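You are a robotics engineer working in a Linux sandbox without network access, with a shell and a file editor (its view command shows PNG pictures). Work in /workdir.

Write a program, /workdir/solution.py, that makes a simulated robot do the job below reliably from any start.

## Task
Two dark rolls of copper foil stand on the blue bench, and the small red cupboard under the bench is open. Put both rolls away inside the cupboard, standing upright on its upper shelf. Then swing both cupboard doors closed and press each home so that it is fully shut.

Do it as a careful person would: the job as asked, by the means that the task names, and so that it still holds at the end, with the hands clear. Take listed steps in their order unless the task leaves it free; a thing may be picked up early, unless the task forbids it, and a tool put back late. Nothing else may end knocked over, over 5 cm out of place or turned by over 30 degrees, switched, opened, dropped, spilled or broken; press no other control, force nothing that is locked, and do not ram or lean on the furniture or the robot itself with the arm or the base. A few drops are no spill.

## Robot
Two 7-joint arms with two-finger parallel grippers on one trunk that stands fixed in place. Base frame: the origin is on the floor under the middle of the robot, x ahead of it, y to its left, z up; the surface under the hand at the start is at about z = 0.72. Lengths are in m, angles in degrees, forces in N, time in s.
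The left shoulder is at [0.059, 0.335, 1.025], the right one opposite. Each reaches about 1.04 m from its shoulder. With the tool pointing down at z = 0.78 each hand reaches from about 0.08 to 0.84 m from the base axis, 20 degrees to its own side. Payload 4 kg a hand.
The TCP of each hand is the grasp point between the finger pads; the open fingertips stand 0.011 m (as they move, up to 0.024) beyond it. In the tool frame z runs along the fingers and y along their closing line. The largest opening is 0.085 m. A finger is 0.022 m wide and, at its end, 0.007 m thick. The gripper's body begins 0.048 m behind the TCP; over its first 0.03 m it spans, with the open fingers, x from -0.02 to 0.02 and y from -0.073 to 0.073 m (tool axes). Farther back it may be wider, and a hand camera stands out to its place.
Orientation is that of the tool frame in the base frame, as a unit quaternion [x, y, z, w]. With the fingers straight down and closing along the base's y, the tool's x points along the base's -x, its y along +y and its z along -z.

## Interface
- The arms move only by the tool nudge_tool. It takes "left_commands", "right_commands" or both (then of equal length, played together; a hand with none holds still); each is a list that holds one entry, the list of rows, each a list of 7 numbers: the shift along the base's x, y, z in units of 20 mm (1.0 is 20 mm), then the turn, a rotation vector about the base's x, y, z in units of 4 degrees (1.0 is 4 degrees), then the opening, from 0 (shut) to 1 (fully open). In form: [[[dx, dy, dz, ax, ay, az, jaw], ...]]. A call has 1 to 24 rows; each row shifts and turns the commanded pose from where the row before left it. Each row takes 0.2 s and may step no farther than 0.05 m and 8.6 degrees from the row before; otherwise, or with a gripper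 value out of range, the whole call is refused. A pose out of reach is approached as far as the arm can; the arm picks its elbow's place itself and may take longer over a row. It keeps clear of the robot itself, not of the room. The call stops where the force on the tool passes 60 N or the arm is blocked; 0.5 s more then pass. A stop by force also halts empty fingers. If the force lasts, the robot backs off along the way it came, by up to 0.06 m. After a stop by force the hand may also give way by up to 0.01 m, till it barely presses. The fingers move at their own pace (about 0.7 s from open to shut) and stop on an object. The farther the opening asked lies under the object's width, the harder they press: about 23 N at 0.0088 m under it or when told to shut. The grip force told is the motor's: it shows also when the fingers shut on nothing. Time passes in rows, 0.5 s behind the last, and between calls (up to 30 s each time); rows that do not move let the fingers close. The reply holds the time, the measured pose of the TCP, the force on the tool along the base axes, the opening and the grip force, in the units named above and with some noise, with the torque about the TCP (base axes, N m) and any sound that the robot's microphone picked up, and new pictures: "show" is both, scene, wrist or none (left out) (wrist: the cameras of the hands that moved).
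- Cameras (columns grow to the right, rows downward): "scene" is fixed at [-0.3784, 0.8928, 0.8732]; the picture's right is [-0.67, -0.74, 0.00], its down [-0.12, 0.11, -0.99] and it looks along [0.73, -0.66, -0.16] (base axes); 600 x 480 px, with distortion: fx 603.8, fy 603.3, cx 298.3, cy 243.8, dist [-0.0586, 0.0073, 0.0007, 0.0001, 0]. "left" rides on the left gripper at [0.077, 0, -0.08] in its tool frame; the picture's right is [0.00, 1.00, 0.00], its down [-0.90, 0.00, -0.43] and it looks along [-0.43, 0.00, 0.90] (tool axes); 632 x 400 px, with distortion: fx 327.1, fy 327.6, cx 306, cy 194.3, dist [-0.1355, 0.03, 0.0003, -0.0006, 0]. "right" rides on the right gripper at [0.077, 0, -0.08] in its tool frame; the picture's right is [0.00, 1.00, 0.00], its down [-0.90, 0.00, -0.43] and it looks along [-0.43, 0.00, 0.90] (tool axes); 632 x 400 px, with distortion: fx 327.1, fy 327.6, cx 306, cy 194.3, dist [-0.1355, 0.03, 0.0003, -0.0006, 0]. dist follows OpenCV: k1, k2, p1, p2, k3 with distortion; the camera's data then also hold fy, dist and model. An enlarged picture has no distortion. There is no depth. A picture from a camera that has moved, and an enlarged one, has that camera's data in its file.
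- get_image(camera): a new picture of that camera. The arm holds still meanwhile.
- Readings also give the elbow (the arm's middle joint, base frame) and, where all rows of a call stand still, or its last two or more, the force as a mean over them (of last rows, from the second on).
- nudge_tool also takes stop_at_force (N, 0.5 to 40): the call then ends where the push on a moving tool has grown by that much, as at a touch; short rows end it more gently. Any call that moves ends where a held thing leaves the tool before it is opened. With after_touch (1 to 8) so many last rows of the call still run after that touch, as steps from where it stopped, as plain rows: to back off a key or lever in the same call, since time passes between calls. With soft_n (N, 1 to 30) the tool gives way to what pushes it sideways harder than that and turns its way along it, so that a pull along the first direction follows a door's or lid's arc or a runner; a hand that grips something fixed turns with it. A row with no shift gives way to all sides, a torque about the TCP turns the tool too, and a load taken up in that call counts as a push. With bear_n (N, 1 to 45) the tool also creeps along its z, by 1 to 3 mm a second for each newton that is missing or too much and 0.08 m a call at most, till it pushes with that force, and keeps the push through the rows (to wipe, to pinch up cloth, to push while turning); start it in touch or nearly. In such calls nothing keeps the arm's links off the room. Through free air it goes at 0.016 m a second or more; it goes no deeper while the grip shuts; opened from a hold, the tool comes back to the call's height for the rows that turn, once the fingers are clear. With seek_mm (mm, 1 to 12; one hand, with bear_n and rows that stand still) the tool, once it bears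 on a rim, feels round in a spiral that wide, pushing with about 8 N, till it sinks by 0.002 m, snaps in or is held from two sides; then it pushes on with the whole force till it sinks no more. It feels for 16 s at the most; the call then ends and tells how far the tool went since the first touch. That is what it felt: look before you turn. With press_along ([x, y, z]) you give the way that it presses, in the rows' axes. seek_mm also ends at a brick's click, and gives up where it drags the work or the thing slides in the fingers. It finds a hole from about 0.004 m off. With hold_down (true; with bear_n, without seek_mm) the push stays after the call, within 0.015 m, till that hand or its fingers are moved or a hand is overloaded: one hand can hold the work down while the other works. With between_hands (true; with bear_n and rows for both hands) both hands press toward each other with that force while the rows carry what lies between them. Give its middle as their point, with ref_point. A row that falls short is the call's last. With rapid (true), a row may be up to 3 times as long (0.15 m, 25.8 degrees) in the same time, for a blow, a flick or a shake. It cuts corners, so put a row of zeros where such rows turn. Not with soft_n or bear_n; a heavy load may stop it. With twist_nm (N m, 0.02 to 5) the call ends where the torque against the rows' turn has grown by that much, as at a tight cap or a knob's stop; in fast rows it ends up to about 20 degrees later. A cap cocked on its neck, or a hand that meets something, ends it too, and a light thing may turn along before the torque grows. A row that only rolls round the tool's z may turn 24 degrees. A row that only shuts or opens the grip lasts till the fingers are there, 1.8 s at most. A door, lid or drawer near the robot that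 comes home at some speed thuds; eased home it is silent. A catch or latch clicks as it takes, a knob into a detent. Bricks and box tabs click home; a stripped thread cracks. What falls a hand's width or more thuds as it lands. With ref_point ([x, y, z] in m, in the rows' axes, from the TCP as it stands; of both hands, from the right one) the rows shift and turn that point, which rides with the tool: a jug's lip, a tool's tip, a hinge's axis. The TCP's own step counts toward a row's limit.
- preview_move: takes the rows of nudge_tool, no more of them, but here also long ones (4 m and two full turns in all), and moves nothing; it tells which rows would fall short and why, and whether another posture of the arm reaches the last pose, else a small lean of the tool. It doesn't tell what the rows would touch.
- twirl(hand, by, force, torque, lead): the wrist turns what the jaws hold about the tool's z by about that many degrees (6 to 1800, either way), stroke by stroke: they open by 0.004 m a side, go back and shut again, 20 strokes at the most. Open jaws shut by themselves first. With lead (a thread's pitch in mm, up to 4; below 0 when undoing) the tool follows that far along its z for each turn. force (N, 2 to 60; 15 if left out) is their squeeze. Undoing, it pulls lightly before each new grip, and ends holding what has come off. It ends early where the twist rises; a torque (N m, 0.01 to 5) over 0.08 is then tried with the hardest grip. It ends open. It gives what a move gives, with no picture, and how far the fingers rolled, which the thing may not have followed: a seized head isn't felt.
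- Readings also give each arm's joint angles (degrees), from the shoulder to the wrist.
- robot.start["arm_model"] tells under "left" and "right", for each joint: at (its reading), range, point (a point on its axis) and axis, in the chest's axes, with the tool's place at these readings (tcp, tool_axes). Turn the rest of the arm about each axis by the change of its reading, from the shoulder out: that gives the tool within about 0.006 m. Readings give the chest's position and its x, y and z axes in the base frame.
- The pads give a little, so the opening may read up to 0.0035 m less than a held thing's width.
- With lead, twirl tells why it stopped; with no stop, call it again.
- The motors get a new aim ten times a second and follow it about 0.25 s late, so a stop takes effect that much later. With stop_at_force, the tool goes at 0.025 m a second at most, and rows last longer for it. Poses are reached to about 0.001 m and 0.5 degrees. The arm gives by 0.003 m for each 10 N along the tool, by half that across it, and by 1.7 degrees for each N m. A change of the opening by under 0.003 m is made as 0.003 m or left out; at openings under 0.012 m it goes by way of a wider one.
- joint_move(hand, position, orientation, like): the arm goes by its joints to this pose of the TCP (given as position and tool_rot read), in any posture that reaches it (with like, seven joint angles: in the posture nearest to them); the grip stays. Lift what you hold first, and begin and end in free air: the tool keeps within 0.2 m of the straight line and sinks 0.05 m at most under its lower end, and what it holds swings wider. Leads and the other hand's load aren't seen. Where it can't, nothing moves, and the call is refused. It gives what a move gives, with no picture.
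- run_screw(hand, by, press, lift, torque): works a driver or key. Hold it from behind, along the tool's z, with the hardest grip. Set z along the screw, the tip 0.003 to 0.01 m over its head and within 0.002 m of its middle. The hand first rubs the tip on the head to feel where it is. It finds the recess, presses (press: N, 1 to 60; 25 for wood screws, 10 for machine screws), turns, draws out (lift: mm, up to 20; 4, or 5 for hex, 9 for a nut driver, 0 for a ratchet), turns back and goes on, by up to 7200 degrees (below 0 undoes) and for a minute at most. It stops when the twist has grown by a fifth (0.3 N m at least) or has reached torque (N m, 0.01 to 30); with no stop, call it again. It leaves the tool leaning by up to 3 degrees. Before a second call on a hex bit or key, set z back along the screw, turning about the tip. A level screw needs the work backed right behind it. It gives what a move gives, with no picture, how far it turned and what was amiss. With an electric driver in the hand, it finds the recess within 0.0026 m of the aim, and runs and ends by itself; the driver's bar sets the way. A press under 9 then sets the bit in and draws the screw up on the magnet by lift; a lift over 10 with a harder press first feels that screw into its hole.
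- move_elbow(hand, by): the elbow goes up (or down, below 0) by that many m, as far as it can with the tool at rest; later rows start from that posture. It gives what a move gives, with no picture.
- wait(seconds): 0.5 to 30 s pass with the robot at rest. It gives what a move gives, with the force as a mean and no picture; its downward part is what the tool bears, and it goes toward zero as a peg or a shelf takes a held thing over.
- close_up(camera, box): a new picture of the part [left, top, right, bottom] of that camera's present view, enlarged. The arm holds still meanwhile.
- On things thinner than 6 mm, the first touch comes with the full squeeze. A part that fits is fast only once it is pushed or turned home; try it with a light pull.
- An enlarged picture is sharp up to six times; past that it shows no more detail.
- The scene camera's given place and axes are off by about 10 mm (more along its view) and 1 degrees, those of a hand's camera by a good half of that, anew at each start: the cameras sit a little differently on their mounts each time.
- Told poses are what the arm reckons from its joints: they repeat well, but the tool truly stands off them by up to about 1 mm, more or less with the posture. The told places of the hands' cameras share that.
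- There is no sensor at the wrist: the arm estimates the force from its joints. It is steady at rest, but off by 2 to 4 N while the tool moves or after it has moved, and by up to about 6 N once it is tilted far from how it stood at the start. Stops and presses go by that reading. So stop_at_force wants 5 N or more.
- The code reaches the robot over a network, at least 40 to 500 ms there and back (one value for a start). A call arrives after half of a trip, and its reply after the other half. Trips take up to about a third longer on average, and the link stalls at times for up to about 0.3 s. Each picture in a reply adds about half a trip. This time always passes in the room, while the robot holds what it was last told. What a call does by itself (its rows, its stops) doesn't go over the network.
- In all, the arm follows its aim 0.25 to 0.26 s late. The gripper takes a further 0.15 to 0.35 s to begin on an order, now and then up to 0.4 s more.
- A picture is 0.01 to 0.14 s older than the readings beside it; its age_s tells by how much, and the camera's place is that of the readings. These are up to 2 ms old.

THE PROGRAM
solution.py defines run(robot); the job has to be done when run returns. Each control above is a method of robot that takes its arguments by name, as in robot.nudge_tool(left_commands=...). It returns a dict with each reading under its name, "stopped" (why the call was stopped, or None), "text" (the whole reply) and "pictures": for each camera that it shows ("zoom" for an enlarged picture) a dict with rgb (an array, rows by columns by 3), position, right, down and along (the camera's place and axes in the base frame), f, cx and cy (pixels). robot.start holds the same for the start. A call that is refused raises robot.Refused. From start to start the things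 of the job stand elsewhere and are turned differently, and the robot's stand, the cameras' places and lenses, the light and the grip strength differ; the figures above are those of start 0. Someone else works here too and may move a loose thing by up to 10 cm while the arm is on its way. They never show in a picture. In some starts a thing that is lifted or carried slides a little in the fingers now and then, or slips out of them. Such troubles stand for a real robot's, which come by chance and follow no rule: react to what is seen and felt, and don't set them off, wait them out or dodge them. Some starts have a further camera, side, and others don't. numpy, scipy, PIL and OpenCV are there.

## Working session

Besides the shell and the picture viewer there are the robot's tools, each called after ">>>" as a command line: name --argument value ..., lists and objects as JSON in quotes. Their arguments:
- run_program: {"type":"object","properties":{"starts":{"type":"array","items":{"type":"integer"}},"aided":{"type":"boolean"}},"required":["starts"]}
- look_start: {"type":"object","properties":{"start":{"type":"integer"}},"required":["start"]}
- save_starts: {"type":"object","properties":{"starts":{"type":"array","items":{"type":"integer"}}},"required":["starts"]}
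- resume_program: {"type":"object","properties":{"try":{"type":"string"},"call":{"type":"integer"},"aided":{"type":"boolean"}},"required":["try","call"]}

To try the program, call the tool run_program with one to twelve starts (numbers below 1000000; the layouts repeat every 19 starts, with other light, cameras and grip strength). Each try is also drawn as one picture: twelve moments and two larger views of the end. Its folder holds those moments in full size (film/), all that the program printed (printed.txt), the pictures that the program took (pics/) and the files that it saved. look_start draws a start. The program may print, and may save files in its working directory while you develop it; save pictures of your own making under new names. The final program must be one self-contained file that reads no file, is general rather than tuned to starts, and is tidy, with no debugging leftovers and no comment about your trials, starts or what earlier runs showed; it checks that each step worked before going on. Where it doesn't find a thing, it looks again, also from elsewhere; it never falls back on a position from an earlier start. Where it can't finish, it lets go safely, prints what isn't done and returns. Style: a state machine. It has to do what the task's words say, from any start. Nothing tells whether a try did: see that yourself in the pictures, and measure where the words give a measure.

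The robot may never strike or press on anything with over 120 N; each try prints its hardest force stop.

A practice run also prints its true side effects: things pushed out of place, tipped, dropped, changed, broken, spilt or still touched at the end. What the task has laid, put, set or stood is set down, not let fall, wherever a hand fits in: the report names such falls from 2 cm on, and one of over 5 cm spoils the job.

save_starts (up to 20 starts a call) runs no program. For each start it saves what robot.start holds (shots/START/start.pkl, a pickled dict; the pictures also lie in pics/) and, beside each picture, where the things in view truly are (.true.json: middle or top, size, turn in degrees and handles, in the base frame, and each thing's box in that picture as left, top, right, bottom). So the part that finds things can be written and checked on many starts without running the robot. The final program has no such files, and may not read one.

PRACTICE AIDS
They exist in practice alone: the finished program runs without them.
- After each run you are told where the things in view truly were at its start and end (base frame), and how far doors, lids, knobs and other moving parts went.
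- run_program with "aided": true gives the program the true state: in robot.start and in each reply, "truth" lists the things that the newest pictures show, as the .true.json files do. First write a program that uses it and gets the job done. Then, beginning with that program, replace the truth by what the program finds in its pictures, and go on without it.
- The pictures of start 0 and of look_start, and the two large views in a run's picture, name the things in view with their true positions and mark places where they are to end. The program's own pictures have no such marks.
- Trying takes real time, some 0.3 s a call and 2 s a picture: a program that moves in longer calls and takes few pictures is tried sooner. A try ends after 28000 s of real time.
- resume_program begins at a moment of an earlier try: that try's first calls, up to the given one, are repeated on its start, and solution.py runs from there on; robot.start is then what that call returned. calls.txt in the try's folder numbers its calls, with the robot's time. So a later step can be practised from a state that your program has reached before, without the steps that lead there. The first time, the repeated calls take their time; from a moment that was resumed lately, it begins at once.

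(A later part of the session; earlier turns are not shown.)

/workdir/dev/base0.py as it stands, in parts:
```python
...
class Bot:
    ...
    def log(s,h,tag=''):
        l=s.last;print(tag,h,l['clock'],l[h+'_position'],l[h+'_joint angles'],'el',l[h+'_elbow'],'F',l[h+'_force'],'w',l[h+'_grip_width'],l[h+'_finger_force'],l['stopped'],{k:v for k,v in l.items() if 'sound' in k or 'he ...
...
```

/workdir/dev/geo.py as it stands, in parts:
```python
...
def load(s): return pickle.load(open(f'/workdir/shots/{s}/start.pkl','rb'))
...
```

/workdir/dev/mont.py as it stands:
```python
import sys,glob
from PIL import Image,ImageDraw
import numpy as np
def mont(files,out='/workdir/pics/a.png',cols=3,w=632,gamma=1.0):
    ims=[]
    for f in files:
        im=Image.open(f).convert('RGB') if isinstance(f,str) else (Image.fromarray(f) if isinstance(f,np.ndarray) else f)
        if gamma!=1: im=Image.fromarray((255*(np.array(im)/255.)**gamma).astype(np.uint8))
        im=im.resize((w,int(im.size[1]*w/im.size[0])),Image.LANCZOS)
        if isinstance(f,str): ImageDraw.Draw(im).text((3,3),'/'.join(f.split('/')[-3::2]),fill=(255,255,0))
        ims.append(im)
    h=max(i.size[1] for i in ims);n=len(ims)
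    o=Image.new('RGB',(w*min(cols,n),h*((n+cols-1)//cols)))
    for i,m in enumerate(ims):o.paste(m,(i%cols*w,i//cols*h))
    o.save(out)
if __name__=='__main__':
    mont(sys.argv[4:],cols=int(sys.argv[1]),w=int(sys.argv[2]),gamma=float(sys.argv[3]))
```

>>> run_program --starts '[1,3,5,6,10,13,17,18]' --aided true

```text
start 1: the program ran to its end; ended at 278 s after 131 calls; force stops 0; side effects: none; picture: runs/006_start1/film.png
truly, at the start (base frame, m): roll of copper foil middle [0.63, 0.249, 0.762], turned 121.0 degrees; roll of copper foil middle [0.699, -0.057, 0.762], turned -172.0 degrees; left red cupboard door middle [0.483, 0.172, 0.341], turned to 100.0 degrees (shut 0.0, open 105.0); right red cupboard door middle [0.483, -0.232, 0.341], turned to 100.0 degrees (shut 0.0, open 105.0); gasket pick middle [0.807, 0.298, 0.728], turned -86.0 degrees; gasket ring middle [0.825, 0.15, 0.728]; gasket ring middle [0.822, 0.07, 0.727]; bench scale tare button middle [0.804, -0.345, 0.739], slid to -0.0 (shut 0.0, open 0.002); gasket tray middle [0.865, 0.07, 0.731], turned -90.0 degrees; gasket ring middle [0.905, 0.144, 0.728]; white rag middle [0.795, 0.512, 0.724], its own corners [[0.808, 0.594, 0.728], [0.852, 0.449, 0.722], [0.768, 0.44, 0.724], [0.733, 0.562, 0.723]], 91% lying open; gasket ring middle [0.829, -0.008, 0.727]; gasket ring middle [0.901, 0.064, 0.727]; pliers middle [0.872, -0.133, 0.728], turned 5.0 degrees; bench scale middle [0.89, -0.29, 0.729], turned -90.0 degrees; untrimmed flask shell middle [0.852, -0.563, 0.903], turned -110.0 degrees
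truly, at the end (base frame, m): roll of copper foil middle [0.669, -0.093, 0.394], turned -175.0 degrees; left red cupboard door middle [0.589, 0.067, 0.341], turned to -0.0 degrees (shut 0.0, open 105.0); right red cupboard door middle [0.589, -0.127, 0.341], turned to -0.0 degrees (shut 0.0, open 105.0); untrimmed flask shell middle [0.852, -0.563, 0.903], turned -110.0 degrees
truly, parts that move: left red cupboard door turns from 0 (shut) to 105 (open) degrees: 100 at the start, -0 to 100 on the way, -0 at the end; right red cupboard door turns from 0 (shut) to 105 (open) degrees: 100 at the start, -0 to 100 on the way, -0 at the end; bench scale tare button slides from 0 (shut) to 2 (open) mm: -0 at the start, -0 to -0 on the way, -0 at the end; power switch of the foil press turns from 0 (shut) to 90 (open) degrees: 90 at the start, 90 to 90 on the way, 90 at the end; heat switch of the foil press turns from 0 (shut) to 90 (open) degrees: 90 at the start, 90 to 90 on the way, 90 at the end; dwell switch of the foil press turns from 0 (shut) to 90 (open) degrees: 0 at the start, 0 to 0 on the way, 0 at the end; stamp button of the foil press slides from 0 (shut) to 6 (open) mm: -0 at the start, -0 to -0 on the way, -0 at the end; stop button of the foil press slides from 0 (shut) to 6 (open) mm: -0 at the start, -0 to -0 on the way, -0 at the end
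                                                                                                                                                                                                                                                                                                                                                                                                                                                                                                                                                                                                                                                                                                                                                                                                                                                                                                                                                                                                                                                                                                                                                                                                                                                                                                                                                                                                                                                                                                                                                                                                                                                                                                                                                                                                                                                                                                                                                                                                                                                                                                                                                                                                                                                                                                                                                                                                                                                                                                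                                                                                               done

start 3: the program ran to its end; ended at 245 s after 131 calls; force stops 0; side effects: none; picture: runs/006_start3/film.png
truly, at the start (base frame, m): roll of copper foil middle [0.679, 0.151, 0.762], turned -19.0 degrees; roll of copper foil middle [0.632, -0.116, 0.762], turned -41.0 degrees; left red cupboard door middle [0.533, 0.222, 0.341], turned to 100.0 degrees (shut 0.0, open 105.0); right red cupboard door middle [0.533, -0.182, 0.341], turned to 100.0 degrees (shut 0.0, open 105.0); gasket pick middle [0.857, 0.348, 0.728], turned -86.0 degrees; gasket ring middle [0.875, 0.2, 0.728]; gasket ring middle [0.872, 0.12, 0.727]; bench scale tare button middle [0.854, -0.295, 0.739], slid to -0.0 (shut 0.0, open 0.002)
truly, at the end (base frame, m): roll of copper foil middle [0.721, -0.043, 0.394], turned -41.0 degrees; left red cupboard door middle [0.639, 0.117, 0.341], turned to -0.0 degrees (shut 0.0, open 105.0); right red cupboard door middle [0.639, -0.077, 0.341], turned to -0.0 degrees (shut 0.0, open 105.0)
truly, parts that move: left red cupboard door turns from 0 (shut) to 105 (open) degrees: 100 at the start, -0 to 100 on the way, -0 at the end; right red cupboard door turns from 0 (shut) to 105 (open) degrees: 100 at the start, -0 to 100 on the way, -0 at the end; bench scale tare button slides from 0 (shut) to 2 (open) mm: -0 at the start, -0 to -0 on the way, -0 at the end; stop button of the foil press slides from 0 (shut) to 6 (open) mm: -0 at the start, -0 to -0 on the way, -0 at the end; stamp button of the foil press slides from 0 (shut) to 6 (open) mm: -0 at the start, -0 to -0 on the way, -0 at the end; dwell switch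 of the foil press turns from 0 (shut) to 90 (open) degrees: 0 at the start, 0 to 0 on the way, 0 at the end; heat switch of the foil press turns from 0 (shut) to 90 (open) degrees: 90 at the start, 90 to 90 on the way, 90 at the end; power switch of the foil press turns from 0 (shut) to 90 (open) degrees: 90 at the start, 90 to 90 on the way, 90 at the end
                                                                                                                                                                                                                                                                                                                                                                                                                                                                                                                                                                                                                                                                                                                                                                                                                                                                                                                                                                                                                                                                                                                                                                                                                                                                                                                                                                                                                                                                                                                                                                                                                                                                                                                                                                                                                                                                                                                                                                                                                                                                                                                        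                                                                                                                                                                                                                                                                                                                                                                                                                                                                       done

start 5: the program ran to its end; ended at 272 s after 131 calls; force stops 0; side effects: foil roll tipped; foil roll on the floor; picture: runs/006_start5/film.png
truly, at the start (base frame, m): roll of copper foil middle [0.735, 0.256, 0.762], turned -170.0 degrees; roll of copper foil middle [0.684, -0.205, 0.762], turned -135.0 degrees; left red cupboard door middle [0.533, 0.222, 0.341], turned to 100.0 degrees (shut 0.0, open 105.0); right red cupboard door middle [0.533, -0.182, 0.341], turned to 100.0 degrees (shut 0.0, open 105.0); bench scale tare button middle [0.854, -0.295, 0.739], slid to -0.0 (shut 0.0, open 0.002); trimmed flask shell middle [0.712, 0.856, 0.903], turned 60.0 degrees; untrimmed flask shell middle [0.902, -0.513, 0.903], turned -110.0 degrees; bench scale middle [0.94, -0.24, 0.729], turned -90.0 degrees; pliers middle [0.922, -0.083, 0.728], turned 5.0 degrees
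truly, at the end (base frame, m): roll of copper foil middle [0.735, 0.256, 0.762], turned -170.0 degrees; roll of copper foil middle [0.36, 0.061, 0.03], turned -79.0 degrees; left red cupboard door middle [0.639, 0.117, 0.341], turned to -0.0 degrees (shut 0.0, open 105.0); right red cupboard door middle [0.639, -0.077, 0.341], turned to -0.0 degrees (shut 0.0, open 105.0); trimmed flask shell middle [0.712, 0.856, 0.903], turned 60.0 degrees
truly, parts that move: left red cupboard door turns from 0 (shut) to 105 (open) degrees: 100 at the start, -0 to 100 on the way, -0 at the end; right red cupboard door turns from 0 (shut) to 105 (open) degrees: 100 at the start, -0 to 100 on the way, -0 at the end; bench scale tare button slides from 0 (shut) to 2 (open) mm: -0 at the start, -0 to -0 on the way, -0 at the end; stop button of the foil press slides from 0 (shut) to 6 (open) mm: -0 at the start, -0 to -0 on the way, -0 at the end; stamp button of the foil press slides from 0 (shut) to 6 (open) mm: -0 at the start, -0 to -0 on the way, -0 at the end; dwell switch of the foil press turns from 0 (shut) to 90 (open) degrees: 0 at the start, 0 to 0 on the way, 0 at the end
                                                                                                                                                                                                                                                                                                                                                                                                                                                                                                                                                                                                                                                                                                                                                                                                                                                                                                                                                                                                                                                                                                                                                                                                                                                       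                                                                                                                                                                                                                                                                                                                                                                                                                                                                                                                                                                                                                                                                                                                                                                                                                                                                                                                                                                                                                                                                                                                                                                                                                                                                                                                                        done

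start 6: the program ran to its end; ended at 255 s after 131 calls; force stops 0; side effects: foil roll on the floor; picture: runs/006_start6/film.png
truly, at the start (base frame, m): roll of copper foil middle [0.652, 0.096, 0.762], turned -150.0 degrees; roll of copper foil middle [0.784, -0.407, 0.762], turned 92.0 degrees; left red cupboard door middle [0.533, 0.122, 0.341], turned to 100.0 degrees (shut 0.0, open 105.0); right red cupboard door middle [0.533, -0.282, 0.341], turned to 100.0 degrees (shut 0.0, open 105.0); bench scale tare button middle [0.854, -0.395, 0.739], slid to -0.0 (shut 0.0, open 0.002); gasket pick middle [0.857, 0.248, 0.728], turned -86.0 degrees; gasket ring middle [0.875, 0.1, 0.728]
truly, at the end (base frame, m): roll of copper foil middle [0.719, -0.017, 0.394], turned -143.0 degrees; roll of copper foil middle [0.139, -0.255, 0.042], turned 139.0 degrees; left red cupboard door middle [0.639, 0.017, 0.341], turned to -0.0 degrees (shut 0.0, open 105.0); right red cupboard door middle [0.639, -0.177, 0.341], turned to -0.0 degrees (shut 0.0, open 105.0); trimmed flask shell middle [0.712, 0.756, 0.903], turned 60.0 degrees
truly, parts that move: left red cupboard door turns from 0 (shut) to 105 (open) degrees: 100 at the start, -0 to 100 on the way, -0 at the end; right red cupboard door turns from 0 (shut) to 105 (open) degrees: 100 at the start, -0 to 100 on the way, -0 at the end; bench scale tare button slides from 0 (shut) to 2 (open) mm: -0 at the start, -0 to -0 on the way, -0 at the end; power switch of the foil press turns from 0 (shut) to 90 (open) degrees: 90 at the start, 90 to 90 on the way, 90 at the end; heat switch of the foil press turns from 0 (shut) to 90 (open) degrees: 90 at the start, 90 to 90 on the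 way, 90 at the end; dwell switch of the foil press turns from 0 (shut) to 90 (open) degrees: 0 at the start, 0 to 0 on the way, 0 at the end; stop button of the foil press slides from 0 (shut) to 6 (open) mm: -0 at the start, -0 to -0 on the way, -0 at the end; stamp button of the foil press slides from 0 (shut) to 6 (open) mm: -0 at the start, -0 to -0 on the way, -0 at the end
                                                                                                                                                                                                                                                                                                                                                                                                                                                                                                                                                                                                                                                                                                                                                                                                                                                                                                                                                                                                                                                                                                                                                                                                                                                                                                                                                                                                                                                                                                                                                                                                                                                                                                                                                                                                                                                                                                                                                                                                                                                                                                 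                                                                                                                                                                                                                                                                                                                                                                                                                                                                                              done

start 10: the program ran to its end; ended at 248 s after 131 calls; force stops 0; side effects: none; picture: runs/006_start10/film.png
truly, at the start (base frame, m): roll of copper foil middle [0.627, -0.046, 0.762], turned 86.0 degrees; roll of copper foil middle [0.687, -0.307, 0.762], turned -163.0 degrees; left red cupboard door middle [0.533, 0.172, 0.341], turned to 100.0 degrees (shut 0.0, open 105.0); right red cupboard door middle [0.533, -0.232, 0.341], turned to 100.0 degrees (shut 0.0, open 105.0); bench scale tare button middle [0.854, -0.345, 0.739], slid to -0.0 (shut 0.0, open 0.002); untrimmed flask shell middle [0.902, -0.563, 0.903], turned -110.0 degrees
truly, at the end (base frame, m): roll of copper foil middle [0.72, -0.093, 0.394], turned -152.0 degrees; left red cupboard door middle [0.639, 0.067, 0.341], turned to -0.0 degrees (shut 0.0, open 105.0); right red cupboard door middle [0.639, -0.127, 0.341], turned to -0.0 degrees (shut 0.0, open 105.0); trimmed flask shell middle [0.712, 0.806, 0.903], turned 60.0 degrees
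truly, parts that move: left red cupboard door turns from 0 (shut) to 105 (open) degrees: 100 at the start, -0 to 100 on the way, -0 at the end; right red cupboard door turns from 0 (shut) to 105 (open) degrees: 100 at the start, -0 to 100 on the way, -0 at the end; bench scale tare button slides from 0 (shut) to 2 (open) mm: -0 at the start, -0 to -0 on the way, -0 at the end; stamp button of the foil press slides from 0 (shut) to 6 (open) mm: -0 at the start, -0 to -0 on the way, -0 at the end; dwell switch of the foil press turns from 0 (shut) to 90 (open) degrees: 0 at the start, 0 to 0 on the way, 0 at the end; stop button of the foil press slides from 0 (shut) to 6 (open) mm: -0 at the start, -0 to -0 on the way, -0 at the end
                                                                                                                                                                                                                                                                                                                                                                                                                                                                                                                                                                                                                                                                                                                                                                                                                                                                                                                                                                                                                                                                                                                                                                                                                                                                                                                                                                                                                                                                                                                                                                                                                                                                                                                         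                                                                                                                                                                                                                                                                                                                                                                                                                                                                                                                                                                                                                                                                                                                                                                                                                                                                      done

start 13: the program crashed; ended at 92 s after 45 calls; force stops 0; side effects: none; picture: runs/006_start13/film.png
truly, at the start (base frame, m): roll of copper foil middle [0.583, 0.264, 0.762], turned -98.0 degrees; roll of copper foil middle [0.609, -0.304, 0.762], turned -167.0 degrees; left red cupboard door middle [0.533, 0.222, 0.341], turned to 100.0 degrees (shut 0.0, open 105.0); right red cupboard door middle [0.533, -0.182, 0.341], turned to 100.0 degrees (shut 0.0, open 105.0); bench scale tare button middle [0.854, -0.295, 0.739], slid to -0.0 (shut 0.0, open 0.002); untrimmed flask shell middle [0.902, -0.513, 0.903], turned -110.0 degrees
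truly, at the end (base frame, m): roll of copper foil middle [0.72, 0.085, 0.394], turned -106.0 degrees; top red cupboard shelf top [0.862, 0.02, 0.352], turned -90.0 degrees; roll of copper foil middle [0.609, -0.304, 0.762], turned -167.0 degrees; left red cupboard door middle [0.533, 0.222, 0.341], turned to 100.0 degrees (shut 0.0, open 105.0); right red cupboard door middle [0.533, -0.182, 0.341], turned to 100.0 degrees (shut 0.0, open 105.0); gasket ring middle [0.879, 0.042, 0.727]; gasket ring middle [0.872, 0.12, 0.727]
truly, parts that move: left red cupboard door turns from 0 (shut) to 105 (open) degrees: 100 at the start, 100 to 100 on the way, 100 at the end; right red cupboard door turns from 0 (shut) to 105 (open) degrees: 100 at the start, 100 to 100 on the way, 100 at the end; bench scale tare button slides from 0 (shut) to 2 (open) mm: -0 at the start, -0 to -0 on the way, -0 at the end
 -0.1] w 0.0592 32.3 None {}
grip left 80.4 [0.7198, 0.0843, 0.4083] [8.7, 117.7, -37.7, 57.7, -6.4, -56.4, 39.5] el [0.4312, 0.2801, 0.833] F [0.4, -1.6, 0.7] w 0.0851 0.1 None {}
LOOK released [([0.72, 0.085, 0.394], 0), ([0.609, -0.304, 0.762], 0)] [100.0, 100.0]
mv left 82.5 [0.6161, 0.0937, 0.4438] [5.8, 115.1, -36.3, 82.4, -4.9, -77.4, 36.9] el [0.441, 0.2979, 0.8491] F [1.3, -1.2, -0.2] w 0.0851 0.0 None {}
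LOOK placed [([0.72, 0.085, 0.394], 0), ([0.609, -0.304, 0.762], 0)] [100.0, 100.0]
mv left 84.4 [0.5201, 0.093, 0.4793] [3.5, 109.1, -41.6, 103.0, -16.7, -81.8, 41.3] el [0.4588, 0.313, 0.8911] F [1.2, -0.4, -0.8] w 0.0851 0.1 None {}
mv left 86.0 [0.4741, 0.0413, 0.5503] [8.9, 101.0, -53.5, 110.1, -35.7, -83.7, 46.9] el [0.4699, 0.2741, 0.9501] F [0.9, -0.3, 0.3] w 0.0851 0.0 None {}
mv left 88.1 [0.4699, -0.0104, 0.72] [13.2, 83.6, -70.4, 113.8, -58.8, -89.6, 53.1] el [0.469, 0.2439, 1.0781] F [1.1, -1.0, -0.2] w 0.0851 0.0 None {}
mv left 89.8 [0.4853, -0.0096, 0.8499] [13.2, 70.9, -77.5, 117.6, -64.7, -96.1, 53.6] el [0.4471, 0.2499, 1.1692] F [0.9, -0.4, -0.7] w 0.0851 0.0 None {}
mv left 91.4 [0.5202, -0.0097, 0.9501] [6.9, 61.9, -87.6, 106.7, -76.6, -93.0, 72.0] el [0.4269, 0.2971, 1.2289] F [0.8, -0.7, 0.4] w 0.0851 0.0 None {}
Traceback (most recent call last):
  File "solution.py", line 117, in run
    park(h)
    ~~~~^^^
  File "solution.py", line 74, in park
    def park(h): goto(h,[.46,SG[h]*.58,1.05],aim(35,30*SG[h]))
                 ~~~~^^^^^^^^^^^^^^^^^^^^^^^^^^^^^^^^^^^^^^^^^
  File "solution.py", line 73, in goto
    def goto(h,pos,R): b.jm(h,pos,R,posture(K[h],SG[h],pos,R))
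                       ~~~~^^^^^^^^^^^^^^^^^^^^^^^^^^^^^^^^^^^
  File "solution.py", line 52, in jm
    s.last=s.r.joint_move(hand=h,position=list(map(float,pos)),orientation=list(map(float,Rot.from_matrix(R).as_quat())),like=list(map(float,like)));s.log(h,'jm')
           ~~~~~~~~~~~~~~^^^^^^^^^^^^^^^^^^^^^^^^^^^^^^^^^^^^^^^^^^^^^^^^^^^^^^^^^^^^^^^^^^^^^^^^^^^^^^^^^^^^^^^^^^^^^^^^^^^^^^^^^^^^^^^^^^^^^^^^^^^
Refused: it found no way there; nothing moved

start 17: the program ran to its end; ended at 258 s after 131 calls; force stops 0; side effects: none; picture: runs/006_start17/film.png
truly, at the start (base frame, m): roll of copper foil middle [0.676, 0.386, 0.762], turned 44.0 degrees; roll of copper foil middle [0.759, 0.049, 0.762], turned 5.0 degrees; left red cupboard door middle [0.533, 0.322, 0.341], turned to 100.0 degrees (shut 0.0, open 105.0); right red cupboard door middle [0.533, -0.082, 0.341], turned to 100.0 degrees (shut 0.0, open 105.0); bench scale tare button middle [0.854, -0.195, 0.739], slid to -0.0 (shut 0.0, open 0.002); trimmed flask shell middle [0.712, 0.956, 0.903], turned 60.0 degrees
truly, at the end (base frame, m): roll of copper foil middle [0.722, 0.055, 0.394], turned -3.0 degrees; left red cupboard door middle [0.639, 0.217, 0.341], turned to -0.0 degrees (shut 0.0, open 105.0); right red cupboard door middle [0.639, 0.023, 0.341], turned to -0.0 degrees (shut 0.0, open 105.0)
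truly, parts that move: left red cupboard door turns from 0 (shut) to 105 (open) degrees: 100 at the start, -0 to 100 on the way, -0 at the end; right red cupboard door turns from 0 (shut) to 105 (open) degrees: 100 at the start, -0 to 100 on the way, -0 at the end; bench scale tare button slides from 0 (shut) to 2 (open) mm: -0 at the start, -0 to -0 on the way, -0 at the end; power switch of the foil press turns from 0 (shut) to 90 (open) degrees: 90 at the start, 90 to 90 on the way, 90 at the end; heat switch of the foil press turns from 0 (shut) to 90 (open) degrees: 90 at the start, 90 to 90 on the way, 90 at the end; dwell switch of the foil press turns from 0 (shut) to 90 (open) degrees: 0 at the start, 0 to 0 on the way, 0 at the end; stop button of the foil press slides from 0 (shut) to 6 (open) mm: -0 at the start, -0 to -0 on the way, -0 at the end; stamp button of the foil press slides from 0 (shut) to 6 (open) mm: -0 at the start, -0 to -0 on the way, -0 at the end
                                                                                                                                                                                                                                                                                                                                                                                                                                                                                                                                                                                                                                                                                                                                                                                                                                                                                                                                                                                                                                                                                                                                                                                                                                                                                                                                                                                                                                                              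                                                                                                                                                                                                                                                                                                                                                                                                                                                                                                                                                                                                                                                                                                                                                                                                                                                                                                                                                                                                                                                                                                                                 done

start 18: the program ran to its end; ended at 243 s after 131 calls; force stops 0; side effects: none; picture: runs/006_start18/film.png
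truly, at the start (base frame, m): roll of copper foil middle [0.814, 0.049, 0.762], turned -153.0 degrees; roll of copper foil middle [0.634, -0.007, 0.762], turned -178.0 degrees; left red cupboard door middle [0.583, 0.272, 0.341], turned to 100.0 degrees (shut 0.0, open 105.0); right red cupboard door middle [0.583, -0.132, 0.341], turned to 100.0 degrees (shut 0.0, open 105.0); gasket ring middle [0.925, 0.25, 0.728]; gasket ring middle [0.922, 0.17, 0.727]; gasket ring middle [0.929, 0.092, 0.727]; gasket pick middle [0.907, 0.398, 0.728], turned -86.0 degrees; gasket tray middle [0.965, 0.17, 0.731], turned -90.0 degrees
truly, at the end (base frame, m): roll of copper foil middle [0.771, 0.006, 0.394], turned 175.0 degrees; left red cupboard door middle [0.689, 0.167, 0.341], turned to -0.0 degrees (shut 0.0, open 105.0); right red cupboard door middle [0.689, -0.027, 0.341], turned to -0.0 degrees (shut 0.0, open 105.0)
truly, parts that move: left red cupboard door turns from 0 (shut) to 105 (open) degrees: 100 at the start, -0 to 100 on the way, -0 at the end; right red cupboard door turns from 0 (shut) to 105 (open) degrees: 100 at the start, -0 to 100 on the way, -0 at the end; bench scale tare button slides from 0 (shut) to 2 (open) mm: -0 at the start, -0 to -0 on the way, -0 at the end; stamp button of the foil press slides from 0 (shut) to 6 (open) mm: -0 at the start, -0 to -0 on the way, -0 at the end; dwell switch of the foil press turns from 0 (shut) to 90 (open) degrees: 0 at the start, 0 to 0 on the way, 0 at the end; stop button of the foil press slides from 0 (shut) to 6 (open) mm: -0 at the start, -0 to -0 on the way, -0 at the end; heat switch of the foil press turns from 0 (shut) to 90 (open) degrees: 90 at the start, 90 to 90 on the way, 90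 at the end
                                                                                                                                                                                                                                                                                                                                                                                                                                                                                                                                                                                                                                                                                                                                                                                                                                                                                                                                                                                                                                                                                                                                                                                                                                                                                                                                                                                                                                                                                                                                                                                                                                                                                                                                                                                                                                                                                                                                                                                                                                                                                                                                                                                                                                                                                                                                                                                                                                                                                    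                                                                                                           done
```

```bash
cd /workdir/dev; f(){ sed -E 's/ el \[[^]]*\]//; s/None \{\}//; s/: the force on the tool changed.*got//' ../runs/006_start$1/printed.txt | cut -c1-260; }; for s in 5 6; do echo == $s; f $s | grep -v '^jm' | grep -n -B9 -A3 -E 'thud|left the|leaves|slip' | sed -E 's/\] \[[-0-9., ]*\] F/] F/' | head -40; done; echo; f 13 | grep -E '^(jm|mv)' | sed -n 9,18p
```

```text
== 5
7-LOOK over [([0.735, 0.256, 0.762], 0), ([0.684, -0.205, 0.762], 0)] [100.0, 100.0]
8-mv right 46.8 [0.6345, -0.2047, 0.862] F [-1.1, 2.5, 2.6] w 0.0853 0.0 
9-LOOK pre [([0.735, 0.256, 0.762], 0), ([0.684, -0.205, 0.762], 0)] [100.0, 100.0]
10-mv right 48.9 [0.6836, -0.2057, 0.7754] F [-1.5, 0.2, 4.8] w 0.0853 0.1 
11-LOOK at [([0.735, 0.256, 0.762], 0), ([0.684, -0.205, 0.762], 0)] [100.0, 100.0]
12-grip right 51.4 [0.6831, -0.2054, 0.7758] F [-1.3, -0.1, 4.8] w 0.0593 29.4 
13-LOOK held [([0.735, 0.256, 0.762], 0), ([0.684, -0.205, 0.762], 0)] [100.0, 100.0]
14-mv right 53.8 [0.6844, -0.2046, 0.8859] F [-2.9, 2.1, 0.2] w 0.0593 29.8 
15-LOOK held [([0.735, 0.256, 0.762], 0), ([0.685, -0.205, 0.765], 0)] [100.0, 100.0]
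16:mv right 54.8 [0.6803, -0.1975, 0.8861] F [-3.0, 2.6, 1.7] w 0.0117 1.5 stopped in row 1 (right hand): the held thing left the tool; the commanded pose is now the measured one {}
17:   EXTRA ['stopped in row 1 (right hand): the held thing left the tool; the commanded pose is now the measured one']
18-LOOK held [([0.735, 0.256, 0.762], 0), ([0.683, -0.201, 0.762], 0)] [100.0, 100.0]
19-mv right 58.1 [0.4844, 0.0502, 0.8491] F [-2.7, -0.3, 4.6] w 0.0 24.5 
20-mv right 59.8 [0.4699, 0.0502, 0.7205] F [-0.4, 1.7, 1.6] w 0.0 23.9 
--
47-LOOK held [([0.735, 0.256, 0.762], 0), ([0.683, -0.2, 0.762], 0)] [100.0, 100.0]
48-mv left 126.4 [0.6827, -0.2017, 0.8859] F [3.7, -0.7, -5.0] w 0.0593 30.1 
49-LOOK held [([0.735, 0.256, 0.762], 0), ([0.683, -0.201, 0.871], 0)] [100.0, 100.0]
50-mv left 129.3 [0.5304, -0.0097, 0.8798] F [3.4, -1.1, -3.1] w 0.0593 29.4 
51-LOOK held [([0.735, 0.256, 0.762], 0), ([0.528, -0.009, 0.863], 9)] [100.0, 100.0]
52-mv left 130.8 [0.4843, -0.0093, 0.8494] F [1.1, 1.5, -3.3] w 0.0593 29.5 
53-mv left 132.6 [0.4704, -0.0103, 0.7198] F [1.5, 1.0, -4.5] w 0.0593 29.1 
54-mv left 134.6 [0.4751, 0.0417, 0.5505] F [2.8, 0.4, -2.1] w 0.0593 29.4 
55-mv left 136.1 [0.5203, 0.0936, 0.4796] F [2.4, -1.4, -2.9] w 0.0593 29.2 
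56:mv left 137.8 [0.6155, 0.0934, 0.4429] F [2.9, 0.3, -4.0] w 0.0484 0.0 stopped in row 4 (left hand): the held thing left the tool; the commanded pose is now the measured one {'heard': 'thud'}
57:   EXTRA ['heard: thud', 'stopped in row 4 (left hand): the held thing left the tool; the commanded pose is now the measured one']
58-LOOK held [([0.735, 0.256, 0.762], 0), ([0.36, 0.061, 0.03], 90)] [100.0, 100.0]
59-mv left 140.1 [0.72, 0.0841, 0.429] F [3.3, -1.5, -1.0] w 0.0 23.9 
60-LOOK held [([0.735, 0.256, 0.762], 0), ([0.36, 0.061, 0.03], 90)] [100.0, 100.0]
== 6
41-LOOK over [([0.719, -0.017, 0.394], 0), ([0.784, -0.407, 0.762], 0)] [100.0, 100.0]
42-mv right 110.9 [0.7344, -0.3986, 0.8622] F [0.7, -0.5, -1.3] w 0.0852 0.1 
43-LOOK pre [([0.719, -0.017, 0.394], 0), ([0.784, -0.407, 0.762], 0)] [100.0, 100.0]
44-mv right 112.7 [0.7842, -0.4073, 0.7754] F [-0.3, -0.2, -1.0] w 0.0852 0.1 
45-LOOK at [([0.719, -0.017, 0.394], 0), ([0.784, -0.407, 0.762], 0)] [100.0, 100.0]
46-grip right 115.1 [0.7837, -0.4072, 0.7758] F [-0.7, -0.9, -1.1] w 0.0597 39.0 
47-LOOK held [([0.719, -0.017, 0.394], 0), ([0.784, -0.407, 0.762], 0)] [100.0, 100.0]
48-mv right 117.2 [0.784, -0.4072, 0.8853] F [-0.2, -0.1, -2.9] w 0.0597 39.2 
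49-LOOK held [([0.719, -0.017, 0.394], 0), ([0.785, -0.406, 0.872], 1)] [100.0, 100.0]
50:mv right 120.2 [0.6021, -0.15, 0.8819] F [0.4, -1.7, -1.1] w 0.0288 2.0 stopped in row 11 (right hand): the held thing left the tool; the commanded pose is now the measured one {'heard': 'thud, thud'}
51:   EXTRA ['heard: thud, thud', 'stopped in row 11 (right hand): the held thing left the tool; the commanded pose is now the measured one']
52-LOOK held [([0.719, -0.017, 0.394], 0), ([0.164, -0.223, 0.043], 3)] [100.0, 100.0]
53-mv right 122.4 [0.4843, -0.0498, 0.8495] F [-0.1, -1.0, -0.6] w 0.0 25.5 
54-mv right 124.0 [0.4703, -0.0499, 0.7202] F [-0.1, -0.1, -1.5] w 0.0 25.7 

jm left 48.7 [0.5332, 0.2604, 0.9413] [20.7, 17.2, 0.7, 138.9, -39.6, -29.6, 19.2] F [1.0, -0.1, -0.1] w 0.0851 0.0 
mv left 52.7 [0.5341, 0.2591, 0.8698] [-23.3, 85.3, -86.2, 145.1, -40.9, -115.6, 63.1] F [0.4, -0.2, 1.2] w 0.0851 0.1 
mv left 54.9 [0.5827, 0.2641, 0.7753] [-25.0, 87.6, -62.1, 135.4, -21.7, -100.2, 57.1] F [1.4, -0.6, 0.5] w 0.0851 0.2 
mv left 59.5 [0.5833, 0.2644, 0.8865] [-27.9, 72.8, -77.6, 137.5, -40.3, -96.1, 60.9] F [1.4, -0.7, -2.5] w 0.0592 33.3 
mv left 62.5 [0.5307, -0.0103, 0.8797] [9.5, 71.4, -80.6, 113.8, -60.6, -96.6, 61.8] F [1.5, -0.1, -2.3] w 0.0592 32.7 
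mv left 64.1 [0.4841, -0.0093, 0.85] [13.5, 71.0, -77.5, 117.6, -64.9, -96.7, 53.6] F [2.1, -0.7, -1.3] w 0.0592 33.2 
mv left 65.8 [0.4705, -0.0099, 0.72] [13.3, 83.8, -70.4, 113.9, -58.3, -90.2, 52.8] F [1.5, -0.9, -2.1] w 0.0592 32.2 
mv left 67.7 [0.4756, 0.0417, 0.5501] [8.4, 101.1, -53.9, 109.9, -35.8, -83.3, 47.4] F [1.9, -0.9, -1.5] w 0.0592 32.1 
mv left 69.3 [0.52, 0.0927, 0.4809] [3.4, 108.9, -41.9, 103.1, -17.0, -81.7, 42.1] F [1.3, -1.1, -1.8] w 0.0592 32.6 
mv left 70.8 [0.6148, 0.0927, 0.4417] [5.8, 115.7, -36.7, 82.0, -4.5, -77.6, 37.0] F [0.0, -0.9, -1.7] w 0.0592 32.8 
```

```bash
cd /workdir/dev; python3 - <<'E'
import pickle,glob,numpy as np
from mont import mont
np.set_printoptions(precision=1,suppress=True)
for f in sorted(glob.glob('../runs/00[56]_*/log.pkl')):
    L=pickle.load(open(f,'rb'));o=[]
    for tag,h,p,T,(pos,R),w in L:
        if tag=='at':o.append('\n    ')
        if tag=='held':
            t=min([t for t in T if 'roll of' in t['name']],key=lambda t:np.linalg.norm(t['centre']-pos))
            d=1000*R.T@(t['centre']-pos);o.append('%.0f,%.0f/%d'%(d[0],d[2],t['tilt']) if np.linalg.norm(d)<80 else 'lost')
    print(f,' '.join(o))
L=pickle.load(open('../runs/006_start5/log.pkl','rb'))
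L2=pickle.load(open('../runs/006_start18/log.pkl','rb'))
print([l[0] for l in L2])
mont([l[2]['rgb'] for l in L[4:10]+L[23:26]+L2[26:32]],cols=3,w=560)
E
```

```text
../runs/005_start0/log.pkl 
     -12,8/0 -12,8/0 -11,7/10 -12,8/1 -11,7/0 -12,8/0 
     -11,7/0 -11,7/1 -11,7/10 -12,7/0 -11,6/0 -12,6/0
../runs/006_start1/log.pkl 
     -11,7/0 -11,7/0 -11,7/10 -11,7/0 -12,8/0 -12,7/0 
     -12,7/0 -12,9/0 -12,8/10 -11,7/0 -12,7/0 -12,8/0
../runs/006_start10/log.pkl 
     -11,7/0 -11,7/0 -12,8/10 -11,8/0 -11,7/1 -11,8/0 
     -12,7/0 -11,7/1 -11,7/10 -11,7/0 -12,7/0 -11,7/0
../runs/006_start13/log.pkl 
     -12,7/0 -12,7/1 -12,7/9 -13,7/0 -12,7/0 -12,7/0
../runs/006_start17/log.pkl 
     -11,7/0 -11,7/0 -11,7/10 -12,6/0 -12,8/0 -12,7/0 
     -12,8/0 -12,8/0 -12,8/10 -15,12/2 -14,11/2 -15,11/2
../runs/006_start18/log.pkl 
     -12,8/0 -12,8/0 -12,7/10 -12,8/0 -12,8/0 -12,8/0 
     -11,7/0 -12,7/0 -12,8/10 -12,7/0 -11,8/0 -12,7/0
../runs/006_start3/log.pkl 
     -11,7/0 -11,7/1 -11,6/10 -12,7/0 -12,7/0 -11,7/0 
     -11,7/0 -11,8/0 -12,7/9 -11,8/1 -11,8/1 -12,8/0
../runs/006_start5/log.pkl 
     -11,8/0 lost lost lost lost lost 
     -12,8/0 -13,8/0 -14,9/9 lost lost lost
../runs/006_start6/log.pkl 
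     -12,8/0 -12,8/1 -13,7/9 -13,7/0 -13,7/1 -14,7/0 
     -12,7/0 -11,8/1 lost lost lost lost
['survey', 'survey', 'cup', 'parked', 'over', 'pre', 'at', 'held', 'held', 'held', 'held', 'held', 'held', 'released', 'placed', 'survey', 'survey', 'over', 'pre', 'at', 'held', 'held', 'held', 'held', 'held', 'held', 'released', 'placed', 'doorhigh', 'door', 'doorpress', 'doorback', 'doorback', 'doorhigh', 'door', 'doorpress', 'doorback', 'doorback', 'cupshut']
```

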